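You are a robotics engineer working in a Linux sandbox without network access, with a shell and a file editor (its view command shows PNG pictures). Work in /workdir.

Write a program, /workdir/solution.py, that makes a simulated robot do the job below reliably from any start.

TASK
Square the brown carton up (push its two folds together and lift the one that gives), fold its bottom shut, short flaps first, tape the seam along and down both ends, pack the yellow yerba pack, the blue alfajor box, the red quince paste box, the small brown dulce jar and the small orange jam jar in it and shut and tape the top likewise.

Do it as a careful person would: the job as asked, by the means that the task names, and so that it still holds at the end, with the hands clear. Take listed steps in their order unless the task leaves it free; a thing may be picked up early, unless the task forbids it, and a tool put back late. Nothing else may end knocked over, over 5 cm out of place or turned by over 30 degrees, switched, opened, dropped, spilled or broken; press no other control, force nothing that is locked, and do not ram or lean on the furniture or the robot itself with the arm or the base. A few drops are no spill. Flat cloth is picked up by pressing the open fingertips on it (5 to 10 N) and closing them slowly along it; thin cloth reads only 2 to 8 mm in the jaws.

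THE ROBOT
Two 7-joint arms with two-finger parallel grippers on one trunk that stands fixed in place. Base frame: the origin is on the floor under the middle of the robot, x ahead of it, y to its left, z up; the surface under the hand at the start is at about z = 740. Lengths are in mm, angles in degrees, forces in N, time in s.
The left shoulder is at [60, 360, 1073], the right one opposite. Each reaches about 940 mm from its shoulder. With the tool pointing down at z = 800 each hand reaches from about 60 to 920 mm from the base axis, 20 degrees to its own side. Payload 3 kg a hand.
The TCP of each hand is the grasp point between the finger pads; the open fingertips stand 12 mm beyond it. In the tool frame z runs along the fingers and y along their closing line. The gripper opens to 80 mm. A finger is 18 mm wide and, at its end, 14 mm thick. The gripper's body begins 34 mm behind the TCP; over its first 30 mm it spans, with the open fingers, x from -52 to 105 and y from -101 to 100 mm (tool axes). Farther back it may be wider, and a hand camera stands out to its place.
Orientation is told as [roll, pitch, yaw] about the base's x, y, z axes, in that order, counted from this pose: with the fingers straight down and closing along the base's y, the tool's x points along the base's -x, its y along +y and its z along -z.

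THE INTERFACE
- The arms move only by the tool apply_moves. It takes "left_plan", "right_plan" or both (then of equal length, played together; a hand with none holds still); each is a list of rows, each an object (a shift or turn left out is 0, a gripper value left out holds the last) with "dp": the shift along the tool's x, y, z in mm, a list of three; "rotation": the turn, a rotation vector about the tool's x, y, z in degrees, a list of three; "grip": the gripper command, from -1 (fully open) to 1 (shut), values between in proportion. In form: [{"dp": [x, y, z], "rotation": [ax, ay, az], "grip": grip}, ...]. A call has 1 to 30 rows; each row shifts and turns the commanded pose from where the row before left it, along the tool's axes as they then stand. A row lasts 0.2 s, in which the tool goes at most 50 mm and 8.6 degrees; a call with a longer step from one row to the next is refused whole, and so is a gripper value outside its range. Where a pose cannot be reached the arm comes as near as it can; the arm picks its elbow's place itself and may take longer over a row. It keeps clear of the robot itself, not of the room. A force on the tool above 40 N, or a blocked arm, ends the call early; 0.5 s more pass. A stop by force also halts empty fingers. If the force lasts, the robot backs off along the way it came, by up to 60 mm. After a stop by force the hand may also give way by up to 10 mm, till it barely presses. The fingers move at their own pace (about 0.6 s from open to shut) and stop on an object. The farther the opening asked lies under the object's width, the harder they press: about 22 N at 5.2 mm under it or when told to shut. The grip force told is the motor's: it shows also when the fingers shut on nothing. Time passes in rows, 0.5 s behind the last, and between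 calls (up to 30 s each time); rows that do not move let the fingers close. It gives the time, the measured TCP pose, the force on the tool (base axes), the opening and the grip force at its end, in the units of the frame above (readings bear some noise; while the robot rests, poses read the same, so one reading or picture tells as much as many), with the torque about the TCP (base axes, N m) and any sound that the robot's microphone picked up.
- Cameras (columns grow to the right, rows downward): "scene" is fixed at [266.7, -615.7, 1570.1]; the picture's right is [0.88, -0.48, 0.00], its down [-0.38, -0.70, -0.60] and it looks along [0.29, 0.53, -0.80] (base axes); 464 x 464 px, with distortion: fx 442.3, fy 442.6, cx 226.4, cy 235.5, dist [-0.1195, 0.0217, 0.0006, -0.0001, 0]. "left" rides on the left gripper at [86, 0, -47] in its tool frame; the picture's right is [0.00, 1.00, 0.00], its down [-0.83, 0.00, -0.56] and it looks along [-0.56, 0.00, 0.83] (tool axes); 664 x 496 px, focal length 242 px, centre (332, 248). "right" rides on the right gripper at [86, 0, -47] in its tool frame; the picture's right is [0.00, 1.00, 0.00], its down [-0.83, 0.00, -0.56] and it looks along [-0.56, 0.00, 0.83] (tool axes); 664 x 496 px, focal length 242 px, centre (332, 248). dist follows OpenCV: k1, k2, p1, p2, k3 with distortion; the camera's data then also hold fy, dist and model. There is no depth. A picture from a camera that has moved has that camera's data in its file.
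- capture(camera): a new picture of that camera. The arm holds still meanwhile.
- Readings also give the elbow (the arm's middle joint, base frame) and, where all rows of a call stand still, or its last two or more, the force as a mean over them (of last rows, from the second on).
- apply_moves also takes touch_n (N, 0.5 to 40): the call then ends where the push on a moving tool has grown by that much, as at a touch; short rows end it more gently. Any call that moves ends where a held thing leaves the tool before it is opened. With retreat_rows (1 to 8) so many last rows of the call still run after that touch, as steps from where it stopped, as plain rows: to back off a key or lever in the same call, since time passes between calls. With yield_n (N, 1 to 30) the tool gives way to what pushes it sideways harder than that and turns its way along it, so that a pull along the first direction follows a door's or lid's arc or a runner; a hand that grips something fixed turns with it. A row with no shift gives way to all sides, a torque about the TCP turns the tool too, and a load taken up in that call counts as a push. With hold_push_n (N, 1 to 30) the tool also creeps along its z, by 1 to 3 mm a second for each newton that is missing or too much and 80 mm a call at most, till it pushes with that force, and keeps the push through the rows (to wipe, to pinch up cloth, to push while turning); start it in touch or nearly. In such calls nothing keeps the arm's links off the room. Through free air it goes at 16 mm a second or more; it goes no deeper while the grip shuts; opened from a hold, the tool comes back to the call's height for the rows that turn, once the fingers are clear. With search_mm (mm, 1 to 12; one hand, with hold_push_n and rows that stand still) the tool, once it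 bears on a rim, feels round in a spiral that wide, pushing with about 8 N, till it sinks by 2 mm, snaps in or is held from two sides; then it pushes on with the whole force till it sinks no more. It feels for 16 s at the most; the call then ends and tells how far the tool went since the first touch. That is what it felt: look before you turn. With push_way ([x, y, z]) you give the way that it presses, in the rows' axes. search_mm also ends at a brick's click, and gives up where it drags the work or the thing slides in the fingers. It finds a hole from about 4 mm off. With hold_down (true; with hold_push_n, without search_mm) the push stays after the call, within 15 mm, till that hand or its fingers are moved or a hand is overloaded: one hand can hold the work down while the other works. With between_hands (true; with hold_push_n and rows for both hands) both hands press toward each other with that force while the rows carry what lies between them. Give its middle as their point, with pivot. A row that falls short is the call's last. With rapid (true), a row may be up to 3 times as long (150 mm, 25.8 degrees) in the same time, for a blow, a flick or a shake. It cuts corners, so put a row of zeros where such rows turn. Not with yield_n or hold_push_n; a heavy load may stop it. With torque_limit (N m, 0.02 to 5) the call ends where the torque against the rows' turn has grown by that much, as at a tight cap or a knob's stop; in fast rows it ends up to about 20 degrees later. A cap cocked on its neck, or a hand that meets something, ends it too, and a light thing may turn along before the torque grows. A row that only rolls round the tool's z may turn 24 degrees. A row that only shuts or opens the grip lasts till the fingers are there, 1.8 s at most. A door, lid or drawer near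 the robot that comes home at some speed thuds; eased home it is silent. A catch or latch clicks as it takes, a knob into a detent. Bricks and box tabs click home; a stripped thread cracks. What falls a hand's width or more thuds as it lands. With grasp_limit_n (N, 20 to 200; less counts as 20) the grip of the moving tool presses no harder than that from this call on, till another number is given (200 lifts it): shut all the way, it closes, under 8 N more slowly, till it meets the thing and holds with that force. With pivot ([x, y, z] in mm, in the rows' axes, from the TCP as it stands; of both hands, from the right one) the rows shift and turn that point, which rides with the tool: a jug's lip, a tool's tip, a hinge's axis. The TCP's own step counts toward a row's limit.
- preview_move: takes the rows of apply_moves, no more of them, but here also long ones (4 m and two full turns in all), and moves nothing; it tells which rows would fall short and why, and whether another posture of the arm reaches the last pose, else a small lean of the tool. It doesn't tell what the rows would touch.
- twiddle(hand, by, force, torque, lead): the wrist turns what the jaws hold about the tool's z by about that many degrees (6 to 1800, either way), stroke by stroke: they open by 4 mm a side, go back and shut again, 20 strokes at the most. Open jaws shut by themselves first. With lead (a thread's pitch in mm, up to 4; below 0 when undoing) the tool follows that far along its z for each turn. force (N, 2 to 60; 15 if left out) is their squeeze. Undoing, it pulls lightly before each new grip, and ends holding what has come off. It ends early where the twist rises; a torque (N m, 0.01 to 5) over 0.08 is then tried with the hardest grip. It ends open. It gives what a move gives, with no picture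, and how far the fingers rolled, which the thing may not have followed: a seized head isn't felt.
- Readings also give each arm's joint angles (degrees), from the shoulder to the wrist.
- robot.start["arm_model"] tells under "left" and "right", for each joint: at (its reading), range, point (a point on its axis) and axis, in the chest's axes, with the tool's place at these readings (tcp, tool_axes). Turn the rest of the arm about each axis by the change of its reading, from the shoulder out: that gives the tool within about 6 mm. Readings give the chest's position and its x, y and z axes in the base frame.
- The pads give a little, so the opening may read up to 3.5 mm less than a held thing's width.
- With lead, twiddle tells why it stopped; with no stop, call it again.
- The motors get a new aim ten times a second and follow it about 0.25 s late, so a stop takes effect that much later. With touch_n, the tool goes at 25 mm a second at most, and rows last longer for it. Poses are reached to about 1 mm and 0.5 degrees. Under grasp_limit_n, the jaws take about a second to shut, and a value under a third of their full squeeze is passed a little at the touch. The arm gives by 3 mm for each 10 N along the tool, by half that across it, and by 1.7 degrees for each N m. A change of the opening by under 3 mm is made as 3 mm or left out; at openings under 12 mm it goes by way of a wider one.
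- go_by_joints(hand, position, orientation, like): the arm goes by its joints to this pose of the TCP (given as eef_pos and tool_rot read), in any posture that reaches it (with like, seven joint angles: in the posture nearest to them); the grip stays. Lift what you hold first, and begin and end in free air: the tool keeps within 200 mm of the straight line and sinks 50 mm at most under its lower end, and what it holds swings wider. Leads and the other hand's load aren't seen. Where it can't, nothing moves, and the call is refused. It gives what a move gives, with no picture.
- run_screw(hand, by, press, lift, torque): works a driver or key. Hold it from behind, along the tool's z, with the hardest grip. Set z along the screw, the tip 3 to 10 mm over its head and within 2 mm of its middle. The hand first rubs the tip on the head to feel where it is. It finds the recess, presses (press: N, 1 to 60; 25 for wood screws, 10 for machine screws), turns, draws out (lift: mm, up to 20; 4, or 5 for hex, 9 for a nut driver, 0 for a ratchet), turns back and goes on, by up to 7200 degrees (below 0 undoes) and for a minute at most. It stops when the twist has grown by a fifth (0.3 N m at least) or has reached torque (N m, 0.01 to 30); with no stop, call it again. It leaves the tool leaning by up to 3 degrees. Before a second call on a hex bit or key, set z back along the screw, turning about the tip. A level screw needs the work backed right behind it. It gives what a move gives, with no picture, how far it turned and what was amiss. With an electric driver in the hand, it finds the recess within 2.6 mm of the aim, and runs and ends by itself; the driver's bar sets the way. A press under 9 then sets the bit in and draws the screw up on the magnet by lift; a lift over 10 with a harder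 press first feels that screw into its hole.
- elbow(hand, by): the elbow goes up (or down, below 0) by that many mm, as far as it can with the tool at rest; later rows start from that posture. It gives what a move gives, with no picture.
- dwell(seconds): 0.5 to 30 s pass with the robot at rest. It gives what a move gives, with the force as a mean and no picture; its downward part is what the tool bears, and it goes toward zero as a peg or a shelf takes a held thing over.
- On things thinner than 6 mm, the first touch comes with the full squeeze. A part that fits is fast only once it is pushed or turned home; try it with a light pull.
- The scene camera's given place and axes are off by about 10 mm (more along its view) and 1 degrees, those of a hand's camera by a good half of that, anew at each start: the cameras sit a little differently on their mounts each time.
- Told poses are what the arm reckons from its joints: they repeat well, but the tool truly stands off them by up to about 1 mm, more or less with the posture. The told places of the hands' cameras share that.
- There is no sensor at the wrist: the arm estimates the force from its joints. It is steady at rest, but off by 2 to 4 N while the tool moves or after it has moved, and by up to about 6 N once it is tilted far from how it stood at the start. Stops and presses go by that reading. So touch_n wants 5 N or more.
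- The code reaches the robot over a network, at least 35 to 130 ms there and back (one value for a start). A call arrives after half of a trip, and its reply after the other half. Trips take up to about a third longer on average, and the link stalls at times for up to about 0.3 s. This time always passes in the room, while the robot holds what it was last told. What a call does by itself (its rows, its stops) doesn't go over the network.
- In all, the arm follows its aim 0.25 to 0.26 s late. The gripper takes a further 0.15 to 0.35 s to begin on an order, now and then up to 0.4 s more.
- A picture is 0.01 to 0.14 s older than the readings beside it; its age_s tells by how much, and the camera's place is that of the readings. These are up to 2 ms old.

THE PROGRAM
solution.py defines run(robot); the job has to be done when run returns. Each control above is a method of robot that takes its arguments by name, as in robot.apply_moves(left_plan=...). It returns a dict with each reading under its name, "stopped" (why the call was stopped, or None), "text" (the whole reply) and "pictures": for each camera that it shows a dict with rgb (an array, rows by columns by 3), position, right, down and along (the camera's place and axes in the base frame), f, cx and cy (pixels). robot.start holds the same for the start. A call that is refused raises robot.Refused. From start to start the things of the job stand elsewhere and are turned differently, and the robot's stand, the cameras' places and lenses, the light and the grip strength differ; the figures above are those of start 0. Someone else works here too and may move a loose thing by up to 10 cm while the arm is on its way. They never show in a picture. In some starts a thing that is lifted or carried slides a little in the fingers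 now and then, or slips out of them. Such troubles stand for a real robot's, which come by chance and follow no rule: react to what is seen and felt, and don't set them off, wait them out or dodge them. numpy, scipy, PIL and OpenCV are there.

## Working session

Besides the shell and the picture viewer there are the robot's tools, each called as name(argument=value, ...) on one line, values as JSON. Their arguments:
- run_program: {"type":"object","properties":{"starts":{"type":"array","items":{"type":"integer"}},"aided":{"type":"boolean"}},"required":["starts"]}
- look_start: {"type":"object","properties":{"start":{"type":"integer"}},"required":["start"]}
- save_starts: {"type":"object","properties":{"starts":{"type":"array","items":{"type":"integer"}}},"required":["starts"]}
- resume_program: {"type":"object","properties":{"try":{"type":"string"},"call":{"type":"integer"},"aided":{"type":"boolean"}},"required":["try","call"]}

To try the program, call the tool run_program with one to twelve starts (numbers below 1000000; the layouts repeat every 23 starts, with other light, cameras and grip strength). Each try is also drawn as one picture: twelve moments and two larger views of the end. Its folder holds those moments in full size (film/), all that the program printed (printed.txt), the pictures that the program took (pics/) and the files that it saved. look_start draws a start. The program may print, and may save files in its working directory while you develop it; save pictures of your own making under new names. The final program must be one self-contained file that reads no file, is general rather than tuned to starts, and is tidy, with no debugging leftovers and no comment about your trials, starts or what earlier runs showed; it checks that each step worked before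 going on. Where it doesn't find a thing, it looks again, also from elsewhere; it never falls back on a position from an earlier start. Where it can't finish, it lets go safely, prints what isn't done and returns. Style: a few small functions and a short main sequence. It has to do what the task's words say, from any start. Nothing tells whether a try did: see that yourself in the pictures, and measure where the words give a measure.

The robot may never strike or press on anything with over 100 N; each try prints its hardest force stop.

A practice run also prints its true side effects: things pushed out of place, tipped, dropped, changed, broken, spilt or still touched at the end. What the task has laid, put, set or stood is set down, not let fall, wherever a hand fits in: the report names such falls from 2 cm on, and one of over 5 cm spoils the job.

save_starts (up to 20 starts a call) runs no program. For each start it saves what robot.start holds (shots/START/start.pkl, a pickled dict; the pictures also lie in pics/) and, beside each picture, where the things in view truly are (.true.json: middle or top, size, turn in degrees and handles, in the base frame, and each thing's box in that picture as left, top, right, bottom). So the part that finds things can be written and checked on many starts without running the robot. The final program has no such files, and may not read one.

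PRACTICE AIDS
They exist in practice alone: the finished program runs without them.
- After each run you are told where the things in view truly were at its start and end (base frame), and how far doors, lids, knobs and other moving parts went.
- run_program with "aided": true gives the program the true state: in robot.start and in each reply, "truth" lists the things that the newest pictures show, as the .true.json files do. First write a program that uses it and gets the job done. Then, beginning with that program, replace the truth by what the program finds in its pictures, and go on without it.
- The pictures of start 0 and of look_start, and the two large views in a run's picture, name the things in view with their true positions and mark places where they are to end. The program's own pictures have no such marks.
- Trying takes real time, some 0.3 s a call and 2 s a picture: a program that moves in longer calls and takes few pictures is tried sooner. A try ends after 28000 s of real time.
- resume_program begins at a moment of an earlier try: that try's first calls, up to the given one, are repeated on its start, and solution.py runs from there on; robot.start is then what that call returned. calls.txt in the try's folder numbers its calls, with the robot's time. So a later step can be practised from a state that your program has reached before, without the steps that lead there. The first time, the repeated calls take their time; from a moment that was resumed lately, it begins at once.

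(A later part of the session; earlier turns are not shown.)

```bash
cd /workdir/dev; sed -n 268,440p src/a_base.py
```

```text
        chosen[hand] = (np.minimum(margin, 17 + margin / 10) - cost).argmax()
        margins[hand] = margin[chosen[hand]]
    return min(margins.values()), {hand: courses[hand][k] for hand, k in chosen.items()}


def margin_of(hand, poses, blocks=()):
    """How easily one arm follows these poses; below zero it cannot."""
    return best_courses([(40, {hand: poses})], list(blocks))[0]


def swept(poses, local):
    """The balls that ride with a frame, at all of its poses."""
    return np.vstack([np.column_stack([apply(pose, local[:, :3]), local[:, 3]]) for pose in poses])


def least_gap(spheres, blocks):
    return clearance(spheres[:, :3], spheres[:, 3], blocks)


OUTWARD = {'left': np.array([0, 40, 15]), 'right': np.array([0, -40, 15])}


class Rig:
    """The robot: readings, straight moves and planned travel."""

    def __init__(self, robot):
        self.robot = robot
        self.load = {hand: () for hand in HANDS}
        self.read(robot.start)
        self.aim = dict(self.pose)

    def read(self, reply):
        self.reply = reply
        self.pose = {hand: shift(*reply[hand + '_eef_pos']) @ rz(yaw) @ ry(pitch) @ rx(roll) @ DOWN
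                     for hand in HANDS for roll, pitch, yaw in [reply[hand + '_tool_rot']]}
        self.q, self.force, self.opening = ({hand: np.array(reply[f'{hand}_{key}'], float) for hand in HANDS}
                                            for key in ('joint angles', 'wrist_force', 'opening'))
        return reply

    def move(self, plan, step=40, **options):
        """Follows {hand: poses} in straight legs. Returns what was heard; a touch (touch_n) ends it early."""
        heard, hitches, turn = '', 0, np.clip(step / 4, 2, 7)
        while any(plan.values()):
            path = refine({hand: [self.aim[hand], *poses] for hand, poses in plan.items()}, step, turn)
            rows, plan = {}, part(path, 31)
            for hand, poses in part(path, 0, 31).items():
                legs = [inv(a) @ b for a, b in zip(poses, poses[1:])]
                rows[hand + '_plan'] = [{'dp': leg[:3, 3].tolist(), 'rotation': rotvec(leg).tolist()} for leg in legs]
                self.aim[hand] = poses[-1]
            reply = self.read(self.robot.apply_moves(**rows, **options))
            heard += ''.join(line for line in reply['text'].splitlines() if line.startswith('heard'))
            errors = [inv(self.aim[hand]) @ self.pose[hand] for hand in plan]
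            if reply['stopped'] or any(norm(e[:3, 3]) > 18 or norm(rotvec(e)) > 8 for e in errors):
                self.aim = dict(self.pose)
                hitch = re.search(r'row (\d+).*blocked', reply['stopped'] or '')
                if hitch and hitches < 2:           # an arm that is slow in changing its posture also counts as blocked
                    plan, hitches = part(path, int(hitch[1])), hitches + 1
                elif reply['stopped'] and 'touch_n' in options:
                    break
                else:
                    raise Trouble(reply['stopped'] or 'an arm fell short of its aim')
        return heard

    def feel(self, plan, step, force=10):
        """Moves gently, where nothing should be met."""
        self.move(plan, step, touch_n=force)
        require(not self.reply['stopped'], self.reply['stopped'])

    def follow(self, strokes):
        return ''.join(self.move(plan, step) for step, plan in strokes)

    def nudge(self, hands, offset, **options):
        """Shifts hands along the base's axes."""
        return self.move({hand: [shift(*offset) @ self.aim[hand]] for hand in hands}, **options)

    def grip(self, hands, opening, limit=200):
        rows = {hand + '_plan': [{'grip': float(np.clip(1 - opening / 40, -1, 1))}] for hand in hands}
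        self.read(self.robot.apply_moves(**rows, grasp_limit_n=limit))

    def rest(self, seconds):
        self.read(self.robot.dwell(seconds=seconds))

    def gaps(self, hand, q, blocks=()):
        """The least gaps to the obstacles and to the other arm, for rows of joint angles."""
        other = other_hand(hand)
        centres, radii = balls(hand, q, self.load[hand])
        between = ball_gaps(centres, radii, *balls(other, self.q[other], self.load[other]))
        around = clearance(centres[:, ELBOW:], radii[ELBOW:], [*blocks, *BODY])
        return np.minimum(around, shoulder_gap(centres, radii) + 15), between.min((1, 2))

    def route(self, hand, goal, blocks, distance):
        """Joint angles along a free way to the goal, if there is one: two trees grow towards each other."""
        start, rng = self.q[hand], np.random.default_rng(distance)
        ends = list(zip((start, goal), *self.gaps(hand, np.array([start, goal]), blocks)))

        def advance(a, b):
            way = np.linspace(a, b, int(np.abs(b - a).max() / 2.5) + 2)
            need = np.min([np.array(gaps)[:, None] - 3 + np.abs(way - end).max(1) / 2 for end, *gaps in ends], 0)
            free = (np.array(self.gaps(hand, way, blocks)) > np.minimum(need, [[35], [distance]])).all(0)
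            return b if free.all() else way[max(free.argmin() - 2, 0)]

        trees = [[start]], [[goal]]
        for attempt in range(1500):
            target = start + (goal - start) * rng.random() + rng.normal(0, min(attempt, 10 + attempt / 20), 7)
            target = np.clip(target, LOW + 8, HIGH - 8)
            for tree in trees[::-1] if attempt % 2 else trees:
                path = tree[norm(np.array([p[-1] for p in tree]) - target).argmin()]
                target = advance(path[-1], target)
                tree.append(path + [target])
            if norm(trees[0][-1][-1] - trees[1][-1][-1]) == 0:
                stops, way = trees[0][-1][1:] + trees[1][-1][-2::-1], [start]
                while stops:
                    k = max([0] + [k for k, stop in enumerate(stops) if advance(way[-1], stop) is stop])
                    way += list(np.linspace(way[-1], stops[k], int(np.abs(stops[k] - way[-1]).max() / 35) + 2)[1:])
                    stops = stops[k + 1:]
                return way[1:]
        return []

    def step_aside(self, hand, course, distance):
        """Takes a hand up and outwards till its arm is that far from these postures of the other arm."""
        for _ in range(5):
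            if self.gaps(other_hand(hand), course)[1].min() < distance:
                self.nudge([hand], OUTWARD[hand])

    def go_near(self, hand, q, pose, blocks):
        """Goes by the joints to a pose in the given posture, or as near to it as the other arm allows."""
        stops = joint_courses(hand, q[None], [shift(*k * OUTWARD[hand]) @ pose for k in range(7)])[0]
        for distance, nearest in ((45, 0), (70, 2), (95, 4)):
            self.step_aside(hand, self.q[other_hand(hand)][None], distance)
            goal = stops[max(np.argmax(self.gaps(hand, stops)[1] > distance), nearest)]
            way = self.route(hand, goal, blocks, distance)
            if way and all(self.hop(hand, stop) for stop in way):
                return
        raise Trouble(f'the {hand} arm finds no free way')

    def go_straight(self, hand, strokes, blocks, work):
        """Goes to where the strokes begin without a change of posture, if that suits them and the way is free."""
        ends = self.aim[hand], joined(strokes)[hand][0]
        for top in (0, *(max(end[2, 3] for end in ends) + extra for extra in (0, 70))):
            stops = [raised(end, max(top - end[2, 3], 0)) for end in ends] + [ends[1]]
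            way = refine({hand: [ends[0], *stops]}, 30, 8)
            margin, courses = best_courses([(40, way)], blocks, self.q, [hand])
            course, gaps = courses[hand], self.gaps(hand, courses[hand], blocks)[0]
            margin = min(margin, best_courses(strokes, work, {**self.q, hand: course[-1]}, [hand])[0])
            if margin > 2 and gaps.min() > min(gaps[0], gaps[-1], 25) - 5:
                self.step_aside(other_hand(hand), course, 45)
                if self.gaps(hand, course)[1].min() > 25:
                    self.move({hand: stops}, 30)
                    return True
        return False

    def travel(self, strokes, blocks, work=None, kept=(), then=()):
        """Goes round the blocks to where the strokes begin.

        The postures suit the strokes, the blocks at work and, if they can, the strokes that are to follow then.
        """
        work, plan = blocks if work is None else work, joined(strokes)
        there = [hand for hand in plan
                 if hand in kept or (self.load[hand] and self.go_straight(hand, strokes, blocks, work))]
        for kept, wanted, enough in ((there, then, 3), (there, (), -8), (kept, (), -8)):
            margin, courses = best_courses([*strokes, *wanted], work, self.q, kept)
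            if margin > enough:
                break
        require(margin > -8, 'a place is out of reach')
        for hand, poses in timeline(strokes).items():
            if other_hand(hand) not in plan:
                self.step_aside(other_hand(hand), courses[hand][:len(poses)], 45)
        first = {hand: poses[:1] for hand, poses in plan.items() if hand not in kept}
        for hand, (pose,) in first.items():
            self.go_near(hand, courses[hand][0], pose, blocks)
        self.move(first)

    def hop(self, hand, q):
```

```bash
cd /workdir/dev; cat src/e_plans.py
```

```text
# ---------------------------------------------------------------- strokes, mostly in the carton's frame

def skin(parts):
    """Balls without size all over convex parts."""
    points = [a + (b - a) * f for corners in parts for a in corners[::2] for b in corners[1::2]
              for f in np.linspace(0, 1, 9)]
    return np.insert(np.unique(np.round(np.array(points) / 10) * 10, axis=0), 3, 0, 1)


def drag_strokes(start, end):
    """The open right fingertips press on the flat carton and draw it along."""
    way = [blend(start, end, f) @ shift(0, -80, 22) @ DOWN for f in np.linspace(0, 1, 5)]
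    return [(25, {'right': [raised(way[0], 90), raised(way[0], 12)]}), (2, {'right': way[:1]}),
            (10, {'right': way[1:]}), (40, {'right': [raised(way[-1], 90)]})]


def slid(angle):
    """How far the lower wall is pushed along while the carton opens by this angle."""
    return 60 * (1 - cos(min(angle, 90)))


def stop_pose(angle, gap=0, up=0):
    """The edges of both left fingertips against the fold that stays on the table."""
    lean = max(3, angle - 58)
    return shift(0, 120 - slid(angle) + gap, 1.9 + 22 * sin(lean) + up) @ rx(-lean) @ rz(-90) @ DOWN @ shift(9, 0, -12)


def straddle(angle, gap=0, up=0):
    """The outer finger of the open right hand behind the fold that rises, the inner one over the wall next to it."""
    press = np.interp(angle, (45, 75, 90, 110, 150), (0.5, 3, 5, 4, -1))
    height = 160 * sin(max(angle, 2)) + 3.5 - press + up
    return shift(0, -120 - slid(angle) - 160 * cos(angle) - gap, height) @ rx(8) @ DOWN @ shift(0, 40, -12)


def squaring_strokes(start):
    """Both folds are pushed together and one is lifted; then the right hand takes it past square, so that it stays."""
    def both(*stations): return {'left': [stop_pose(*s) for s in stations], 'right': [straddle(*s) for s in stations]}
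    push = [(0, -1), (2, -7), (6, -8), (15, -5), (30, -3), (45, -1.5), (60, 0), (75, 0), (85, 0), (93, 0)]
    return at(shift(0, slid(start)), [
        (25, both((start, 12, 100), (start, 12, 14))), (5, both((start, 12), *(s for s in push if s[0] >= start))),
        (20, {'left': [stop_pose(93, 25, 25), stop_pose(80, 70, 130), stop_pose(70, 150, 230)]}),
        (6, {'right': [straddle(a) for a in (100, 110, 122)]}), (2.5, {'right': [straddle(a) for a in (127, 132)]}),
        (8, {'right': [straddle(a, 0, 2.5) for a in (120, 110, 100, 90)] + [straddle(80, 0, 8), straddle(75, 10, 12)]}),
        (40, {'right': [straddle(75, 10, 110)]})])


def turning_strokes(start, end, size, contact, roll, turn):
    """The fingertips of both hands clamp a box of this size, carry it while turning it about y, and set it down."""
    def tip(angle, gap):
        lean = 14 * cos(angle)
        wall = shift(0, size[1] / 2 + gap + 9 * abs(sin(lean)))
        return wall @ ry(angle) @ rx(lean - 90) @ rz(90) @ DOWN @ shift(0, 0, -12)

    def clamp(*stations):
        frames = [blend(start, end, f) @ shift(*apply(shift(0, 0, z) @ ry(turn * f), (0, 0, contact)))
                  for f, z, _ in stations]
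        return pair(frames, [tip(roll + turn * f, gap) for f, _, gap in stations])

    first, top, last = size[2] / 2, np.hypot(size[0], size[2]) / 2 + 15, size[0 if turn == 90 else 2] / 2
    near, away, press = clamp((0, first, 22)), clamp((1, last - 1, 22)), -4.5
    return [(40, {hand: [raised(near[hand][0], 130), *near[hand]] for hand in HANDS}), (8, clamp((0, first, 6))),
            (3, clamp((0, first, press))), (15, clamp((0, top, press))),
            (20, clamp(*((f, top, press) for f in np.linspace(0, 1, 13)), (1, last + 8, press))),
            (3, clamp((1, last - 1, press))), (6, away), (40, {hand: [raised(away[hand][0], 130)] for hand in HANDS})]


def standing_up_strokes(tube, angle, end):
    start = tube @ shift(0, -115 * cos(angle) / sin(angle))
    return turning_strokes(start, end @ rz(-90), (260, 247, 167), 32, -45, 90)


def flipping_strokes():
    return turning_strokes(np.eye(4), np.eye(4), (247, 167, 184), 25, -180, 180)


def shifting_strokes(start, end, diagonal=1, camera=0):
    """The open fingers of both hands close in on two opposite corners, and slide the shut carton along."""
    def cage(*stations):
        return {hand: [blend(start, end, f) @ rz(yaw) @ corner @ place(gap - 31, 0, up, camera + yaw) @ DOWN
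                       for f, gap, up in stations] for hand, yaw in zip(HANDS, (0, 180))}

    corner = place(123.5 * diagonal, 83.5, BOTTOM_UP - 10, 90 - 45 * diagonal)
    return [(25, cage((0, 25, 100), (0, 25, 0))), (6, cage((0, 1.5, 0))),
            (12, cage(*((f, 1.5, 0) for f in np.linspace(0, 1, 9)))), (20, cage((1, 25, 0), (1, 25, 100)))]


def sliding_strokes(start, end, height, hand, side, camera):
    """A hand pinches the standing long flap on one side and slides the carton along."""
    pinch = shift(0, 81.75 * side, height + 62) @ rz(camera) @ DOWN
    way = [blend(start, end, f) @ pinch for f in np.linspace(0, 1, 9)]
    return [(20, {hand: [raised(way[0], 70), way[0]]}), (15, {hand: way[1:]}), (30, {hand: [raised(way[-1], 70)]})]


def on_flap(half, hinge, r, angle, across=0):
    """A point on the outside of the flap that is hinged at y = half and folded in by the angle."""
    return shift(across, half, hinge) @ rx(angle) @ shift(0, 2, r) @ rx(-angle)


def end_push(r, angle, lean, height, across, yaw, pitch):
    """The inner finger of the open hand on the short flap at the end to which y points."""
    tip = on_flap(121.5, height - 2, r, angle, across) @ rx(-lean)
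    return tip @ shift(0, 50) @ rz(yaw) @ ry(pitch) @ DOWN @ shift(0, 0, -11)


def bridge(angle):
    """The outer finger of the open hand on a short top flap, the other one reaching over the middle."""
    tip = on_flap(121.5, UPRIGHT - 2, 70 + max(angle, 0) / 30, angle, -50)
    return tip @ shift(0, -41 - angle / 15) @ ry(6) @ DOWN @ shift(8, 0, -11)


def side_push(r, angle, height, lean):
    """Both fingertips on the left long flap."""
    edge = np.interp(angle, (30, 90), (9, -7))
    return on_flap(81.75, height + 2, r, angle) @ rx(-lean) @ rz(-90) @ DOWN @ shift(edge, 0, -11)


def bottom_ends_strokes():
    """The short bottom flaps go far in, so that they stay down by themselves."""
    stations = ((60, -30, 30), (55, 0, 30), (55, 30, 30), (48, 50, 30), (48, 70, 30), (48, 90, 30), (45, 120, 30),
                (42, 130, 25), (38, 140, 20), (35, 150, 15))
    way = [end_push(*station, BOTTOM_UP, -10, 180, 0) for station in stations]
    return [(25, pair(rz(-90), [raised(way[0], 110), way[0]])), (6, pair(rz(-90), way[1:])),
            (1, pair(rz(-90), [shift(0, 2.5) @ way[-1]])),
            (10, pair(rz(-90), way[-2:4:-1] + [shift(0, 30, 110) @ way[3]]))]


def bottom_sides_strokes():
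    """Both long bottom flaps are folded down on the short ones; they spring back halfway."""
    way = [side_push(r, a, BOTTOM_UP, 30) for r, a in ((60, -30), (55, 0), (55, 30), (52, 60), (48, 80), (48, 91))]
    return [(25, pair(np.eye(4), [raised(way[0], 90), way[0]])), (7, pair(np.eye(4), way[1:])),
            (12, pair(np.eye(4), way[-2:1:-1] + [shift(0, 50, 90) @ way[2]]))]


def spreading_strokes():
    """Fingertips inside the long top flaps bend them outwards."""
    def inside(angle):
        tip = shift(0, 81.75, UPRIGHT + 2) @ rx(-angle) @ shift(0, -2, 58)
        return tip @ rx(angle - 18) @ rz(-90) @ DOWN @ shift(-9, 0, -12)

    return [(20, pair(np.eye(4), [shift(0, 80, 90) @ inside(-12), raised(inside(-12), 50), inside(-12)])),
            (7, pair(np.eye(4), [inside(a) for a in np.linspace(0, 68, 6)])),
            (15, pair(np.eye(4), [inside(34), inside(5), raised(inside(5), 90)]))]


def top_ends_strokes():
    """The left hand folds the far short flap and comes down on the near one, which the right hand folds and leaves."""
    stations = ((-18, -18, 66, -20), (0, 0, 66, -20), (20, 20, 64, -16), (40, 40, 60, -10), (40, 70, 52, -3),
                (40, 97, 45, 4), (65, 97, 45, 4), (88, 97, 45, 4))
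    plan = {'left': [rz(-90) @ bridge(far) for far, *_ in stations],
            'right': [rz(90) @ end_push(r, near, lean, UPRIGHT, -5, 0, -10) for _, near, r, lean in stations]}
    return [(20, {hand: [raised(poses[0], 70), poses[0]] for hand, poses in plan.items()}), (7, part(plan, 1)),
            (10, {'right': [shift(*d) @ plan['right'][-1] for d in ((-10, -5, 30), (-20, -55, 75), (-20, -150, 115))]})]


def top_sides_strokes():
    """The right long flap takes the short ones over from the left hand, which then folds the other long flap.

    The fingertips rub down the flaps as they push, which keeps the carton from sliding away.
    """
    def pushes(lean, *stations):
        return [side_push(r, angle, UPRIGHT, lean) for r, angle in stations]

    def back(lean):
        return pushes(lean, (48, 70), (48, 50), (48, 30)) + [shift(0, 60, 100) @ side_push(58, 20, UPRIGHT, lean)]

    fold = (72, -50), (75, -30), (72, -10), (66, 10), (61, 30), (58, 45), (54, 70), (48, 89)
    right, left, held = [rz(180) @ pose for pose in pushes(42, *fold)], pushes(25, *fold), rz(-90) @ bridge(88)
    return [(25, {'right': [shift(0, -20, 90) @ right[0], right[0]]}), (8, {'right': right[1:6]}),
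            (12, {'left': [shift(0, 10, 50) @ held, shift(0, 80, 130) @ held, raised(left[0], 90)]}),
            (8, {'right': right[6:]}), (8, {'left': left}),
            (12, {'left': back(25), 'right': [rz(180) @ pose for pose in back(42)]})]


# the hand leans so that the handle lies against its camera; else the roll's weight would turn the gun in the fingers
GUN_GRASP = shift(-38, -17, 29) @ ry(-19) @ DOWN
GUN_BALLS = np.array([(-138, -17, 29, 20), (-100, -17, 29, 20), (35, 9, 29, 60), (95, -20, 29, 42),
                      (135, -42, 29, 36)], float)


def righting_strokes(start, end, camera, swing):
    """The overturned gun is pinched at its handle's end and lifted till it hangs, turned round, and laid on its plate.

    On the way down the hand leans and runs ahead, so that the gun's nose is dragged and never pushed.
    """
    stations = (180, 330), (180, 291), (120, 284), (55, 266), (-20, 226), (-80, 170), (-120, 103), (-140, 29)
    down = [end @ shift(x, -17, z) @ ry((29 - z) / 10) @ rz(camera + 180) @ DOWN for x, z in stations]
    up = [start @ shift(-130, 17, z) @ rz(camera) @ DOWN for z in (80, 21, 330)]
    view = start @ shift(-45, 17, 170) @ rz(camera) @ DOWN
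    turn = (heading(end) + 180 - heading(start)) % 360 - 360 * (swing < 0)
    halfway = shift(*(down[0] - up[2])[:3, 3] / 2) @ up[2] @ rz(-turn / 2)
    return [(40, {'right': [view, *up]}), (15, {'right': [halfway, down[0]]}), (8, {'right': down})]


def taping_strokes(height, press=0, longer=0):
    """The gun's roller goes up the far end, along the seam and down the near end, where the blade cuts the tape.

    On the ends the aim goes ever deeper, because the handle gives way in the fingers. The open left fingertips
    hold both long flaps down: first ahead of the gun and then, having let it by, behind it.
    """
    def gun(*stations):
        return {'right': [shift(x, 0, height + 3.75 + z) @ ry(90 - tilt) @ from_roller for x, z, tilt in stations]}

    def hold(*stations):
        return {'left': [shift(x, y, height + z) @ DOWN for x, y, z in stations]}

    from_roller = rx(90) @ shift(-141.5 - longer, 50.5, -29) @ GUN_GRASP
    return [*at(shift(-90, -150, 30), [(25, gun((150, 40, 0)))]),
            (25, hold((-80, 0, 100), (-80, 0, 70))), (8, hold((-80, 0, 7.75))),
            (20, gun((150, 40, 0), (150, -42, 0))), (6, gun((126 - press, -42, 0), (118 - press, -6, 0))),
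            (5, gun((118, 5, 0), (117, 21, 0), (108, 21, 0))), (1.5, gun((108, 2, 0))),
            (8, hold((-80, 0, 7.75))), (8, gun((102, 9.5, 0), (40, 9.5, 0))),
            (20, hold((-80, 0, 55), (-80, 0, 100), (-60, 190, 110))), (10, gun((-90, 8.5, 30), (-112, 5, 55))),
            (25, hold((60, 190, 110), (60, 50, 60), (60, 0, 35))), (8, hold((60, 0, 7.75))),
            (5, gun((-124, 5, 62), (-140, 3, 65), (-138, -8, 65))),
            (6, gun((press - 122, -12, 65), (press - 114, -40, 65))), (4, gun((press - 113, -42, 45))),
            (10, gun((-165, -40, 42), (-175, 30, 42))), (20, hold((60, 0, 35), (40, 60, 100)))]


# where each good is let down (x, tilt); how it may be held (y, pitch, side); from where to where the shut fingers then
# shove it (x, z, tilt), and how far they open to press it against the end
BOX_HOLDS = ((-8, 12, -1), (-8, 12, 1), (0, 25, -1), (0, 25, 1))
PACKING = {'yerba pack': ((-38, -22), BOX_HOLDS, ((0, 46, 0), (-12, 46, -8)), 80),
           'alfajor box': ((24, 10), ((-16, 8, -1), *BOX_HOLDS), ((-24, 51, -10), (14, 56, 0)), 64),
           'quince box': ((-24, -10), BOX_HOLDS, ((10, 41, 0), (-12, 41, 0)), 0),
           'dulce jar': ((12, 0), ((15, 18, -1), (-15, 6, 1)), (), 0),
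           'jam jar': ((12, 0), ((-44, -8, -1), (-44, -16, -1)), (), 0)}
GRIP_DEPTH = 5


def slot(x, z, tilt, y, pitch, side):
    """The left hand in the carton, closing along it; its camera is to the side, and the tilt swings the tips to x."""
    return shift(x, y * side, z) @ ry(-tilt) @ rz(-90 * side) @ ry(pitch) @ DOWN


def packing_strokes(name, hold):
    """A good goes into the carton and down to its floor; the hand leaves it, and rises to where it can look in."""
    (x, tilt), (_, _, width, height) = PACKING[name][0], GOODS[name]
    z = 3.5 + (height - GRIP_DEPTH) * cos(tilt) + width / 2 * abs(sin(tilt))
    entry = [(0, 120, 0)] if tilt else [(0, 145, 0), (x, 125, 0)]   # the hand's body is between the short flaps by then
    return [(20, {'left': [slot(*station, *hold) for station in [(0, 290, 0), *entry, (x, z + 14, tilt)]]}),
            (3, {'left': [slot(x, z - 4, tilt, *hold)]}),
            (15, {'left': [slot(x, z, tilt, *hold) @ shift(0, 0, -25), slot(x / 2, height + 40, 0, *hold)]}),
            (30, {'left': [slot(0, 120, 0, *hold), slot(0, 270, 0, 0, 18, hold[2])]})]


def shoving_strokes(name, hold):
    """The strokes of each push. The alfajor box may creep sideways on an inner flap's edge, so it gets two."""
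    (behind, against), side = PACKING[name][2], hold[2]
    first, *others = [(2, 17, side), (-16, 8, side)][::-side] if name == 'alfajor box' else [hold]
    way = [slot(*station, *first) for station in ((behind[0], GOODS[name][3] + 30, behind[2]), behind, against)]
    return [[(10, {'left': way[:2]}), (5, {'left': way[2:]})],
            *([(8, {'left': [slot(*against, *lane)]})] for lane in others)]
```

```bash
cd /workdir/dev; cat src/f_steps.py
```

```text
# ---------------------------------------------------------------- the steps

def scatter(xs, ys, yaws):
    """Places (x, y, yaw) to choose from, within these ranges."""
    return np.random.default_rng(0).uniform(*np.array([xs, ys, yaws]).T, (1200, 3))


def easiest(scene, choices, thing):
    """Of several ways to work on a thing, the first that leaves the arms and the hands ample room, or else most."""
    def room(strokes):
        hands = np.vstack([swept(poses, HAND_BALLS) for poses in joined(strokes).values()])
        return min(best_courses(strokes, blocks)[0], least_gap(hands, blocks), 14)
    blocks = scene.blocks(thing)
    return max(choices, key=room)


def squaring_site(scene):
    """Where the flat carton can be opened and taken up; the place where it lies is preferred."""
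    here = np.array([*scene.carton.pose[:2, 3], heading(scene.carton.pose)])
    places = np.vstack([here, scatter((max(scene.edge + 70, 420), 700), (-330, -50), (-30, 30))])
    costs = 0.03 * norm((places - here) * [1, 1, 3]) + 8 * (np.arange(len(places)) > 0)
    costs += 0.1 * np.maximum(510 - places[:, 0], 0)
    tube = shift(0, -slid(90))
    room = np.vstack([swept([shift(0, -slid(a))], skin(tube_parts(a)[:1])) for a in (2, 135)])
    tasks = [squaring_strokes(0), standing_up_strokes(tube, 80, tube @ rz(90))[:4]]
    return scene.choose_site(places, costs, tasks, room, skin(tube_parts(2)[:1]))


def make_room(scene):
    """Drags the flat carton to where it can be squared."""
    for _ in range(3):
        site = squaring_site(scene)
        if apart(site, scene.carton.pose) < 8:
            return
        strokes = drag_strokes(scene.carton.pose, site)
        scene.reach(strokes, 80)
        scene.rig.follow(strokes[:2])
        scene.rig.move(strokes[2][1], strokes[2][0], hold_push_n=11)
        scene.rig.follow(strokes[3:])
        scene.expect(site)


def square(scene):
    rig, carton = scene.rig, scene.carton
    scene.expect()
    if carton.shape[0] < 10:
        make_room(scene)
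    if carton.shape[0] < 68:
        start = carton.shape[0] * (carton.shape[0] > 10)
        strokes = at(carton.pose, squaring_strokes(start))
        scene.reach(strokes, 80)
        rig.grip(['left'], 50)
        rig.follow(strokes[:4])
        rig.move(strokes[4][1], strokes[4][0], touch_n=8)
        rig.follow(strokes[5:])
        scene.expect(carton.pose @ shift(0, slid(start) - slid(90)), shape=(80,))
    require(68 <= carton.shape[0] < 110, 'the carton has not stayed square')


def carry(scene, strokes, opening):
    """Makes turning strokes, once the hands feel the carton between them."""
    rig = scene.rig
    scene.reach(strokes, opening)
    rig.follow(strokes[:2])
    free = rig.force['left'] - rig.force['right']
    rig.follow(strokes[2:3])
    require(norm(rig.force['left'] - rig.force['right'] - free) > 6, 'the hands do not hold the carton')
    rig.follow(strokes[3:])


def stand_up(scene):
    carton = scene.carton
    places = scatter((max(scene.edge + 100, 450), 650), (-260, -80), (70, 100))
    costs = 0.03 * norm((places - [530, -170, 85]) * [1, 1, 3]) + 0.3 * np.maximum(scene.edge + 135 - places[:, 0], 0)
    tasks = [standing_up_strokes(rz(-90), 90, np.eye(4))[4:], bottom_ends_strokes()]
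    site = scene.choose_site(places, costs, tasks, np.array([[0, 0, z, 150] for z in (30, 130)]))
    carry(scene, standing_up_strokes(carton.pose, carton.shape[0], site), 70)
    scene.expect(site, standing(BOTTOM_UP), (0, 0, 0, 0))


def edge_contrast(views, pose, yaw):
    """The step in brightness where the free edge of a short bottom flap lies once it is folded in."""
    flaps = [pose @ rz(yaw) @ shift(0, 122, BOTTOM_UP - 3) @ rx(angle) for angle in range(70, 111, 2)]
    points = np.array([apply(flap, box(range(-40, 41, 10), [0], (75, 87))) for flap in flaps])
    light = np.log([pick(view.smooth, view.project(points)).sum(-1) + 0.03 for view in views])
    return np.median(light[..., ::2] - light[..., 1::2], -1).min(0).max()


def fold_bottom_ends(scene):
    carton = scene.carton
    strokes = at(carton.pose, bottom_ends_strokes())
    scene.reach(strokes, 80)
    scene.rig.follow(strokes)
    views = scene.expect(shape=(0, 0, 86, 86))
    contrast = min(edge_contrast(views, carton.pose, yaw) for yaw in (-90, 90))
    require(contrast > 0.25, 'a short bottom flap has not stayed down')
    carton.shape = *carton.shape[:2], 86, 86


def working_site(scene, height):
    """Where the upper flaps can be worked; the seam points at the right shoulder, which keeps the arms apart."""
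    def bearing(places): return np.degrees(np.arctan2(places[:, 1] - SHOULDER[1], places[:, 0] - SHOULDER[0]))
    carton = scene.carton
    places = scatter((max(scene.edge + 102, 390), max(scene.edge + 140, 590)), (-300, -40), (-12, 22))
    places[:, 2] += bearing(places)
    places[0] = *carton.pose[:2, 3], heading(carton.pose)
    costs = 0.02 * norm(places[:, :2] - [520, -160]) + 0.15 * np.maximum(scene.edge + 145 - places[:, 0], 0)
    costs += 0.03 * np.maximum(places[:, 2] - bearing(places) - 5, 0) ** 2 + 4 * (np.arange(len(places)) > 0)
    tasks = [taping_strokes(height)]
    if height == BOTTOM_UP:
        tasks, flaps = tasks + [bottom_sides_strokes()], (0, 0, 0, 0)
    else:
        sides, flaps = top_sides_strokes(), (-70, -70, 0, 0)
        tasks += [spreading_strokes(), top_ends_strokes() + sides[2:5:2], sides[:2],
                  *(packing_strokes(name, PACKING[name][1][0]) for name in GOODS)]
        boxes = [thing for thing in scene.others() if thing.name in list(GOODS)[:3]]
        grasps = [block(thing.pose, (-35, 35), (-108, 108), (0, 300)) for thing in boxes]
        walls = skin([box((-126, 126), (-128, 128), [100])])
        costs -= [min(least_gap(swept([place(x, y, TABLE, yaw)], walls), grasps), 0) / 2 for x, y, yaw in places]
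    guns = swept([pose @ inv(GUN_GRASP) for pose in joined(tasks[0])['right']], GUN_BALLS)
    room = np.vstack([guns, skin(standing(UPRIGHT)(*flaps))])
    return scene.choose_site(places, costs, tasks, room, skin(carton.model(*carton.shape)[:1]))


def slide(scene, height):
    """Brings the standing carton to its working site."""
    rig, carton = scene.rig, scene.carton
    site = working_site(scene, height)
    if apart(site, carton.pose) < 8:
        return
    strokes = easiest(scene, [sliding_strokes(carton.pose, site, height, hand, side, camera)
                              for hand in HANDS for side in (1, -1) for camera in (0, 180)], carton)
    scene.reach(strokes, 45)
    rig.follow(strokes[:1])
    rig.grip(joined(strokes), 0, 20)
    rig.follow(strokes[1:2])
    rig.grip(joined(strokes), 30)
    rig.follow(strokes[2:])
    scene.expect(site)
    require(apart(carton.pose, site) < 30, 'the carton has not followed the hand')


def fold_bottom_sides(scene):
    strokes = at(scene.carton.pose, bottom_sides_strokes())
    scene.reach(strokes, 50)
    scene.rig.follow(strokes)
    scene.expect(shape=(53, 53, 88, 88))
    require(min(scene.carton.shape[:2]) > 35, 'a long bottom flap has not stayed folded')


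def hover(scene, thing, hand, choose, opening, then=()):
    """Brings a hand over a thing, and makes sure that it is still there. Returns the chosen poses and details."""
    thing.on_table = True
    for _ in range(5):
        (poses, *details), seen = choose(), thing.pose
        errand = [(40, {hand: poses})], opening, *scene.others(scene.things['leaflet'])
        scene.approach(*errand, then=then)
        scene.find(thing, [scene.look(hand)], [hand])
        if apart(thing.pose, seen) < 15:
            if apart(scene.rig.pose[hand], poses[0]) > 10:
                scene.approach(*errand, then=then)
            return [thing.pose @ inv(seen) @ pose for pose in poses], *details
    raise Trouble(f'the {thing.name} is not where it was seen')


def pick_up(scene, thing, hand, poses, width, body, limit):
    """Follows the poses, and shuts the fingers on the thing at the last but one."""
    rig, (grasp, lift) = scene.rig, inv(thing.pose) @ poses[-2:]
    rig.feel({hand: poses[:-1]}, 8)
    rig.grip([hand], 0, limit)
    require(-6 < rig.opening[hand] - width < 13, f'the fingers have missed the {thing.name}')
    scene.held[hand], rig.load[hand] = (thing, [grasp, lift], rig.opening[hand]), [swept([inv(grasp)], body)]
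    thing.home, thing.on_table = thing.pose if thing.home is None else thing.home, False
    rig.move({hand: [raised(poses[-2], 10), poses[-1]]}, 20)


def release(scene, hand):
    rig = scene.rig
    rig.grip([hand], rig.opening[hand] + (10 if hand == 'left' else 35))
    scene.held.pop(hand)[0].left_at, rig.load[hand] = rig.pose[hand], ()


def put_back(scene, hand):
    """Sets the held thing down at its home."""
    rig, (thing, poses, width) = scene.rig, scene.held[hand]
    *way, grasp = thing.home @ poses[::-1]
    rig.travel([(20, {hand: [*way, grasp]})], scene.blocks())
    rig.move({hand: way[1:]}, 8)
    rig.feel({hand: [raised(grasp, 22)]}, 8)
    rig.move({hand: [raised(grasp, -8)]}, 4, touch_n=6)
    rig.grip([hand], rig.opening[hand] + 10)
    rig.grip([hand], 0, 20)                     # straightens what has twisted in the fingers
    require(rig.opening[hand] > width - 6, f'the {thing.name} is not back in its place')
    release(scene, hand)
    thing.pose, thing.home, thing.on_table = thing.home, None, True
    rig.move({hand: [raised(grasp, 55), way[-1]]}, 25)


def turn_back(scene, gun, home):
    """Turns the overturned gun back on its plate, at its home or a little nearer."""
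    sites = [home @ shift(-nearer) for nearer in range(120, -41, -40)]
    strokes = easiest(scene, [righting_strokes(gun.pose, site, camera, swing)
                              for site in sites for camera in (0, 180) for swing in (1, -1)], gun)
    lifting, laying = inv(gun.pose) @ strokes[0][1]['right'], inv(home) @ strokes[2][1]['right'][::-1]
    poses, = hover(scene, gun, 'right', lambda: [list(gun.pose @ lifting)], 55, strokes[1:])
    pick_up(scene, gun, 'right', poses, 21, np.array([(-130, 10, z, 45) for z in (-50, -130, -210)]), 20)
    gun.home, scene.held['right'] = home, (gun, laying, scene.rig.opening['right'])
    scene.rig.follow(strokes[1:2])
    put_back(scene, 'right')


def recover_gun(scene):
    """Looks where and how the gun has landed after leaving the fingers, and sets it right side up."""
    def quality(gun):
        scene.things['tape gun'] = gun
        gun.pose, _, agreement = scene.spot(gun, views, True)
        return agreement

    for _ in range(3):
        views, overturned = scene.look_round(), tape_gun(overturned=True)
        on_roll, on_plate = quality(overturned), quality(scene.gun)
        require(max(on_roll, on_plate) > 0.3, 'the tape gun is not to be found')
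        if on_plate > on_roll:
            return
        scene.things['tape gun'] = overturned
        turn_back(scene, overturned, scene.gun.home)
    raise Trouble('the tape gun does not stay on its plate')


def fetch_gun(scene, height):
    def choose():
        grasp = gun.pose @ GUN_GRASP
        return [[gun.pose @ shift(-45, -17, 160) @ DOWN, raised(grasp, 60), grasp, shift(40, -25, 115) @ grasp]]

    gun, then = scene.gun, at(scene.carton.pose, taping_strokes(height))
    if gun.home is not None:
        recover_gun(scene)
    pick_up(scene, gun, 'right', *hover(scene, gun, 'right', choose, 55, then), 21, GUN_BALLS, 200)


def tape_shares(views, pose, height):
    """How much of the seam, and of the way down the near and the far end, is redder than the card on both sides."""
    def redder(view, line):
        rgb = pick(view.smooth, view.project(apply(pose, line[:, None] + box([0], (-44, 0, 44), [0])))) + 0.01
        red = np.log(rgb[..., 0] / rgb[..., 1])
        return red[:, 1] - red[:, ::2].max(1) > 0.05

    def share(line, normal):
        facing = [view for view in views if (apply(inv(pose), view.pose[:3, 3]) - line[0]) @ normal > 0]
        return np.mean(np.any([redder(view, line) for view in facing], 0))

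    ends = [share(box([124 * side], [0], range(height - 30, height - 3, 2)), (side, 0, 0)) for side in (-1, 1)]
    return [share(box(range(-114, 115, 3), [0], [height + 4]), (0, 0, 1)), *ends]


def lay_tape(scene, height):
    """One strip; the left hand keeps the flaps down and the carton in its place."""
    rig, carton = scene.rig, scene.carton
    strokes = at(carton.pose, taping_strokes(height))
    scene.reach(strokes, 80)
    rig.follow(strokes[1:3])
    press = max(30 - rig.reply['right_grip_force'], 0) / 2                      # a weak grip gives way more
    require(any('rip' in rig.follow(at(carton.pose, taping_strokes(height, press + more)[3:5])) for more in (0, 4, 8)),
            'the tape does not stick')
    rig.follow(strokes[5:6])
    rig.move(strokes[6][1], strokes[6][0], touch_n=7)
    longer = rig.pose['right'][2, 3] - strokes[6][1]['right'][0][2, 3] - 9.5     # the touch tells how the gun is held
    rig.follow(at(carton.pose, taping_strokes(height, press, longer))[7:])
    carton.shape = 90, 90, 90, 90


def is_taped(scene, height):
    """Whether tape holds the flaps shut, along the seam and down both ends. Glare can hide it in some views."""
    carton, views = scene.carton, scene.expect()
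    for turn in (0, -35, 25) if min(carton.shape[:2]) > 78 else ():
        views += scene.watch(carton, turn=turn) if turn else []
        seam, *ends = tape_shares(views, carton.pose, height)
        if seam > 0.93 and min(ends) > 0.7:
            return True
    return False


def tape(scene, height):
    """Tapes the upper flaps, unless an earlier attempt has done so, and puts the gun back."""
    if min(scene.carton.shape[:2]) <= 78 or not is_taped(scene, height):
        fetch_gun(scene, height)
        lay_tape(scene, height)
        put_back(scene, 'right')
        require(is_taped(scene, height), 'no tape holds the flaps along the seam and down both ends')
    elif scene.gun.home is not None:            # it has slipped out on its way back
        fetch_gun(scene, height)
        put_back(scene, 'right')


def shift_for_flip(scene):
    """Brings the taped carton to where both hands can turn it over."""
    carton = scene.carton
    places = scatter((max(scene.edge + 102, 420), max(scene.edge + 150, 600)), (-260, -100), (-10, 20))
    places[0] = *carton.pose[:2, 3], heading(carton.pose)
    costs = 0.02 * norm(places[:, :2] - places[0, :2]) + 0.15 * np.maximum(scene.edge + 145 - places[:, 0], 0)
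    walls, centre = skin(carton.model(*carton.shape)[:1]), shift(0, 0, BOTTOM_UP / 2)
    room = swept([raised(centre, 78) @ ry(turn) @ inv(centre) for turn in range(0, 181, 30)], walls)
    site = scene.choose_site(places, costs + 4 * (np.arange(len(places)) > 0), [flipping_strokes()], room, walls)
    if apart(site, carton.pose) > 8:
        strokes = easiest(scene, [shifting_strokes(carton.pose, site, diagonal, camera)
                                  for diagonal in (1, -1) for camera in (0, 180)], carton)
        scene.reach(strokes, 80)
        scene.rig.follow(strokes)
        scene.expect(site)
        require(apart(carton.pose, site) < 30, 'the carton has not followed the hands')


def flip(scene):
    carton = scene.carton
    carry(scene, at(carton.pose, flipping_strokes()), 50)
    views = scene.expect(None, standing(UPRIGHT), (0, 0, 0, 0))
    if tape_shares(views, carton.pose, BOTTOM_UP)[0] > 0.7:
        carton.model, carton.shape = standing(BOTTOM_UP), (90, 90, 90, 90)
        raise Trouble('the carton is still bottom up')


def spread(scene):
    strokes = at(scene.carton.pose, spreading_strokes())
    scene.reach(strokes, 50)
    scene.rig.follow(strokes)
    scene.expect(shape=(-32, -32, 0, 0))
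    require(max(scene.carton.shape[:2]) < -20, 'a long top flap has not stayed out of the way')


def hand_round(width):
    """The balls of a hand that is opened round something of this width."""
    fingers = [(0, side * (width / 2 + 15), z, 10) for side in (-1, 1) for z in (3, -15)]
    return np.vstack([HAND_BALLS[HAND_BALLS[:, 2] < -20], fingers])


def choose_grasp(scene, thing):
    """The best way to take a good for packing: the hand's poses, the hold in the carton, and whether it is easy."""
    _, length, width, height = GOODS[thing.name]
    hand, found = hand_round(width), []
    for rank, hold in enumerate(PACKING[thing.name][1]):
        inside = best_courses(at(scene.carton.pose, packing_strokes(thing.name, hold)), [])[0]
        for yaw in range(0, 360, 180 if length > width else 20):
            for lean in range(-30, 31, 6):
                z = TRAY_FLOOR + height - GRIP_DEPTH - abs(lean) / 4
                grasp = thing.pose @ place(0, 0, z, yaw) @ rx(lean) @ ry(hold[1]) @ DOWN
                poses = [grasp @ shift(0, 0, -75), grasp, shift(-20, 10, 110) @ grasp]
                room = 10 + 2 * least_gap(swept(poses[:2], hand), scene.blocks(thing, scene.things['tray']))
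                easy = room > 6 and abs(lean) <= 12
                found.append((min(inside, room, 20), abs(lean) / 2 + 1.5 * rank, poses, hold, easy))
    best, chosen = -999, None
    for hope, cost, poses, hold, easy in sorted(found, key=lambda f: f[1] - f[0]):
        margin = margin_of('left', poses) if hope - cost > best else -999
        if min(hope, margin) - cost > best:
            best, chosen = min(hope, margin) - cost, (poses, hold, easy and margin > 6)
    return chosen


def take(scene, thing):
    """Picks a good up with the left hand. Returns the hold for the carton."""
    _, length, width, height = GOODS[thing.name]
    poses, hold, _ = hover(scene, thing, 'left', lambda: choose_grasp(scene, thing), width + 18)
    body = np.array([(side * (length - width) / 2, 0, TRAY_FLOOR + height / 2, 40) for side in (-1, 0, 1)])
    pick_up(scene, thing, 'left', poses, width - 2, body, 20)
    return hold


def move_aside(scene, jar, thing):
    """Sets a jar on a spot of the tray that is in reach and has room for it and the hand, far from the thing."""
    def merit(home):
        hand = swept(home @ poses, hand_round(GOODS[jar.name][2]))
        gap = least_gap(np.vstack([hand, [*home[:2, 3], TABLE + 40, 30]]), scene.blocks(tray, table=False))
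        return 10 * min(gap, 25) + norm(home[:3, 3] - thing.pose[:3, 3])

    take(scene, jar)
    tray, poses = scene.things['tray'], scene.held['left'][1]
    spots = [shift(*spot) for spot in apply(tray.pose, box(range(-55, 56, 10), range(-105, 106, 10), [0]))]
    reachable = (home for home in sorted(spots, key=merit, reverse=True) if margin_of('left', list(home @ poses)) > 0)
    jar.home = next(reachable, jar.home)
    put_back(scene, 'left')


def draw_in(scene, thing):
    """Draws a good towards the middle of the tray, as far as the way is free."""
    rig, tray, (_, length, width, _) = scene.rig, scene.things['tray'], GOODS[thing.name]
    poses, *_ = hover(scene, thing, 'left', lambda: choose_grasp(scene, thing), width + 26)
    body, way = skin([box((-length / 2, length / 2), (-width / 2 - 15, width / 2 + 15), [30])]), np.eye(4)
    for share in np.linspace(0.1, 1, 10):
        farther = shift(*share * (tray.middle() - thing.middle())[:2])
        if least_gap(swept([farther @ thing.pose], body), scene.blocks(thing, tray, table=False)) < 3:
            break
        way = farther
    rig.feel({'left': poses[:2]}, 8)
    rig.grip(['left'], 0, 20)
    rig.move({'left': [raised(poses[1], 5), raised(way @ poses[1], 5), way @ poses[1]]}, 10)
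    rig.grip(['left'], width + 26)
    rig.move({'left': [way @ poses[0]]}, 18)
    thing.pose = way @ thing.pose


def clear_the_way(scene, thing):
    """While a good is hard to take, the jars next to it are moved aside, and then it is drawn in."""
    jars = [jar for jar in scene.others(thing) if 'jar' in jar.name and norm(jar.middle() - thing.middle()) < 110]
    for jar in sorted(jars, key=lambda jar: -jar.middle()[1]):
        if not choose_grasp(scene, thing)[2]:
            move_aside(scene, jar, thing)
    if not choose_grasp(scene, thing)[2] and 40 < norm((thing.middle() - scene.things['tray'].middle())[:2]) < 160:
        draw_in(scene, thing)


def seen_inside(view, pose, name):
    """How well the best patch in the carton shows the top of this good."""
    colour, length, width, height = GOODS[name]
    xs, colour = (range(-100, 101, 5), colour) if length > width else (range(-5, 36, 5), 'shaded ' + colour)
    patches = box(xs, range(-60, 61, 5), [3.5 + height])[:, None] + drum(0, 0, min(width / 2 - 8, 14), [0])
    return pick(view.likeness(colour), view.project(apply(pose, patches))).mean(1).max()


def is_packed(scene, name):
    scene.rig.grip(['left'], 80)
    views = [scene.look(hand) for hand in HANDS]
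    scene.find(scene.carton, views)
    return seen_inside(views[0], scene.carton.pose, name) > 0.58


def shove(scene, name, hold):
    """Pushes a box on to its place in the carton, where the hand is too wide to set it down."""
    for strokes in shoving_strokes(name, hold):
        scene.rig.grip(['left'], 0)
        scene.rig.follow(at(scene.carton.pose, strokes))
        for share in (0.5, 1, 0.5):
            scene.rig.grip(['left'], share * PACKING[name][3])


def pack(scene, name):
    rig, carton, thing = scene.rig, scene.carton, scene.things[name]
    if not thing.on_table and norm((thing.left_at - carton.pose)[:2, 3]) < 130:     # in an earlier attempt
        scene.approach(at(carton.pose, [(30, {'left': [slot(0, 270, 0, 0, 18, -1)]})]), 80)
        if is_packed(scene, name):
            return
    clear_the_way(scene, thing)
    hold = take(scene, thing)
    strokes = at(carton.pose, packing_strokes(name, hold))
    flap = block(carton.pose @ shift(0, 82, UPRIGHT) @ rx(carton.shape[0]), (-118, 118), (-2, 2), (0, 81), -10)
    rig.travel(strokes, scene.blocks(), [flap, *scene.blocks(carton)])          # the wrist comes close to the left flap
    rig.feel(strokes[0][1], 10, 15)
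    rig.move(strokes[1][1], 3, touch_n=6)
    require(rig.opening['left'] > GOODS[name][2] - 10, f'the {name} has left the fingers')
    release(scene, 'left')
    rig.follow(strokes[2:3])
    if PACKING[name][2]:
        shove(scene, name, hold)
    rig.follow(strokes[3:])
    require(is_packed(scene, name), f'the {name} is not in the carton')


def fold_top(scene):
    rig, carton = scene.rig, scene.carton
    scene.expect()
    ends, sides = at(carton.pose, top_ends_strokes()), at(carton.pose, top_sides_strokes())
    scene.reach(ends + sides[2:5:2], 80)
    rig.follow(ends)
    scene.approach([(20, {'left': [rig.aim['left']]})] + sides, 50, carton, kept=['left'])
    rig.follow(sides[:4])
    rig.grip(['left'], 50)
    rig.follow(sides[4:])
    scene.expect(shape=(50, 50, 60, 60))
    require(min(carton.shape[:2]) > 25, 'a long top flap has not stayed folded')


STEPS = [('look round', Scene.survey), ('square the carton', square), ('stand it bottom up', stand_up),
         ('fold the short bottom flaps', fold_bottom_ends), ('slide it round', slide, BOTTOM_UP),
         ('fold the long bottom flaps', fold_bottom_sides), ('tape the bottom', tape, BOTTOM_UP),
         ('set it straight', shift_for_flip), ('turn it upright', flip),
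         ('slide it into reach', slide, UPRIGHT), ('open the top', spread),
         *((f'pack the {name}', pack, name) for name in GOODS), ('shut the top', fold_top),
         ('tape the top', tape, UPRIGHT)]


def let_go(scene):
    """Puts back what the hands still hold, and takes them up from the work."""
    rig = scene.rig
    rig.rest(1)
    for hand in HANDS:
        if hand in scene.held and rig.opening[hand] < scene.held[hand][2] - 6:
            release(scene, hand)
        if hand not in scene.held:
            rig.grip([hand], max(rig.opening[hand] + 10, 30))
            rig.move({hand: [rig.pose[hand] @ shift(0, 0, -20)]}, 10)
    for hand in HANDS:
        rig.nudge([hand], (0, 0, np.clip(TABLE + 300 - rig.pose[hand][2, 3], 0, 200)), step=15)
    for hand in list(scene.held):
        put_back(scene, hand)


def succeeds(scene, name, step, *details):
    """Tries a step up to seven times; after a failure the hands let go and the carton is looked at anew."""
    for attempt in range(7):
        try:
            if attempt:
                let_go(scene)
            if attempt and scene.carton.on_table:
                scene.expect()
            step(scene, *details)
            return True
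        except (Trouble, scene.rig.robot.Refused) as trouble:
            print(f'Trying to {name}: {trouble}.')
    return False


def run(robot):
    scene = Scene(Rig(robot))
    for k, step in enumerate(STEPS):
        if not succeeds(scene, *step):
            succeeds(scene, 'let go', let_go)
            print('Not done:', ', '.join(name for name, *_ in STEPS[k:]))
            return
    print('The carton is packed and taped.')
```

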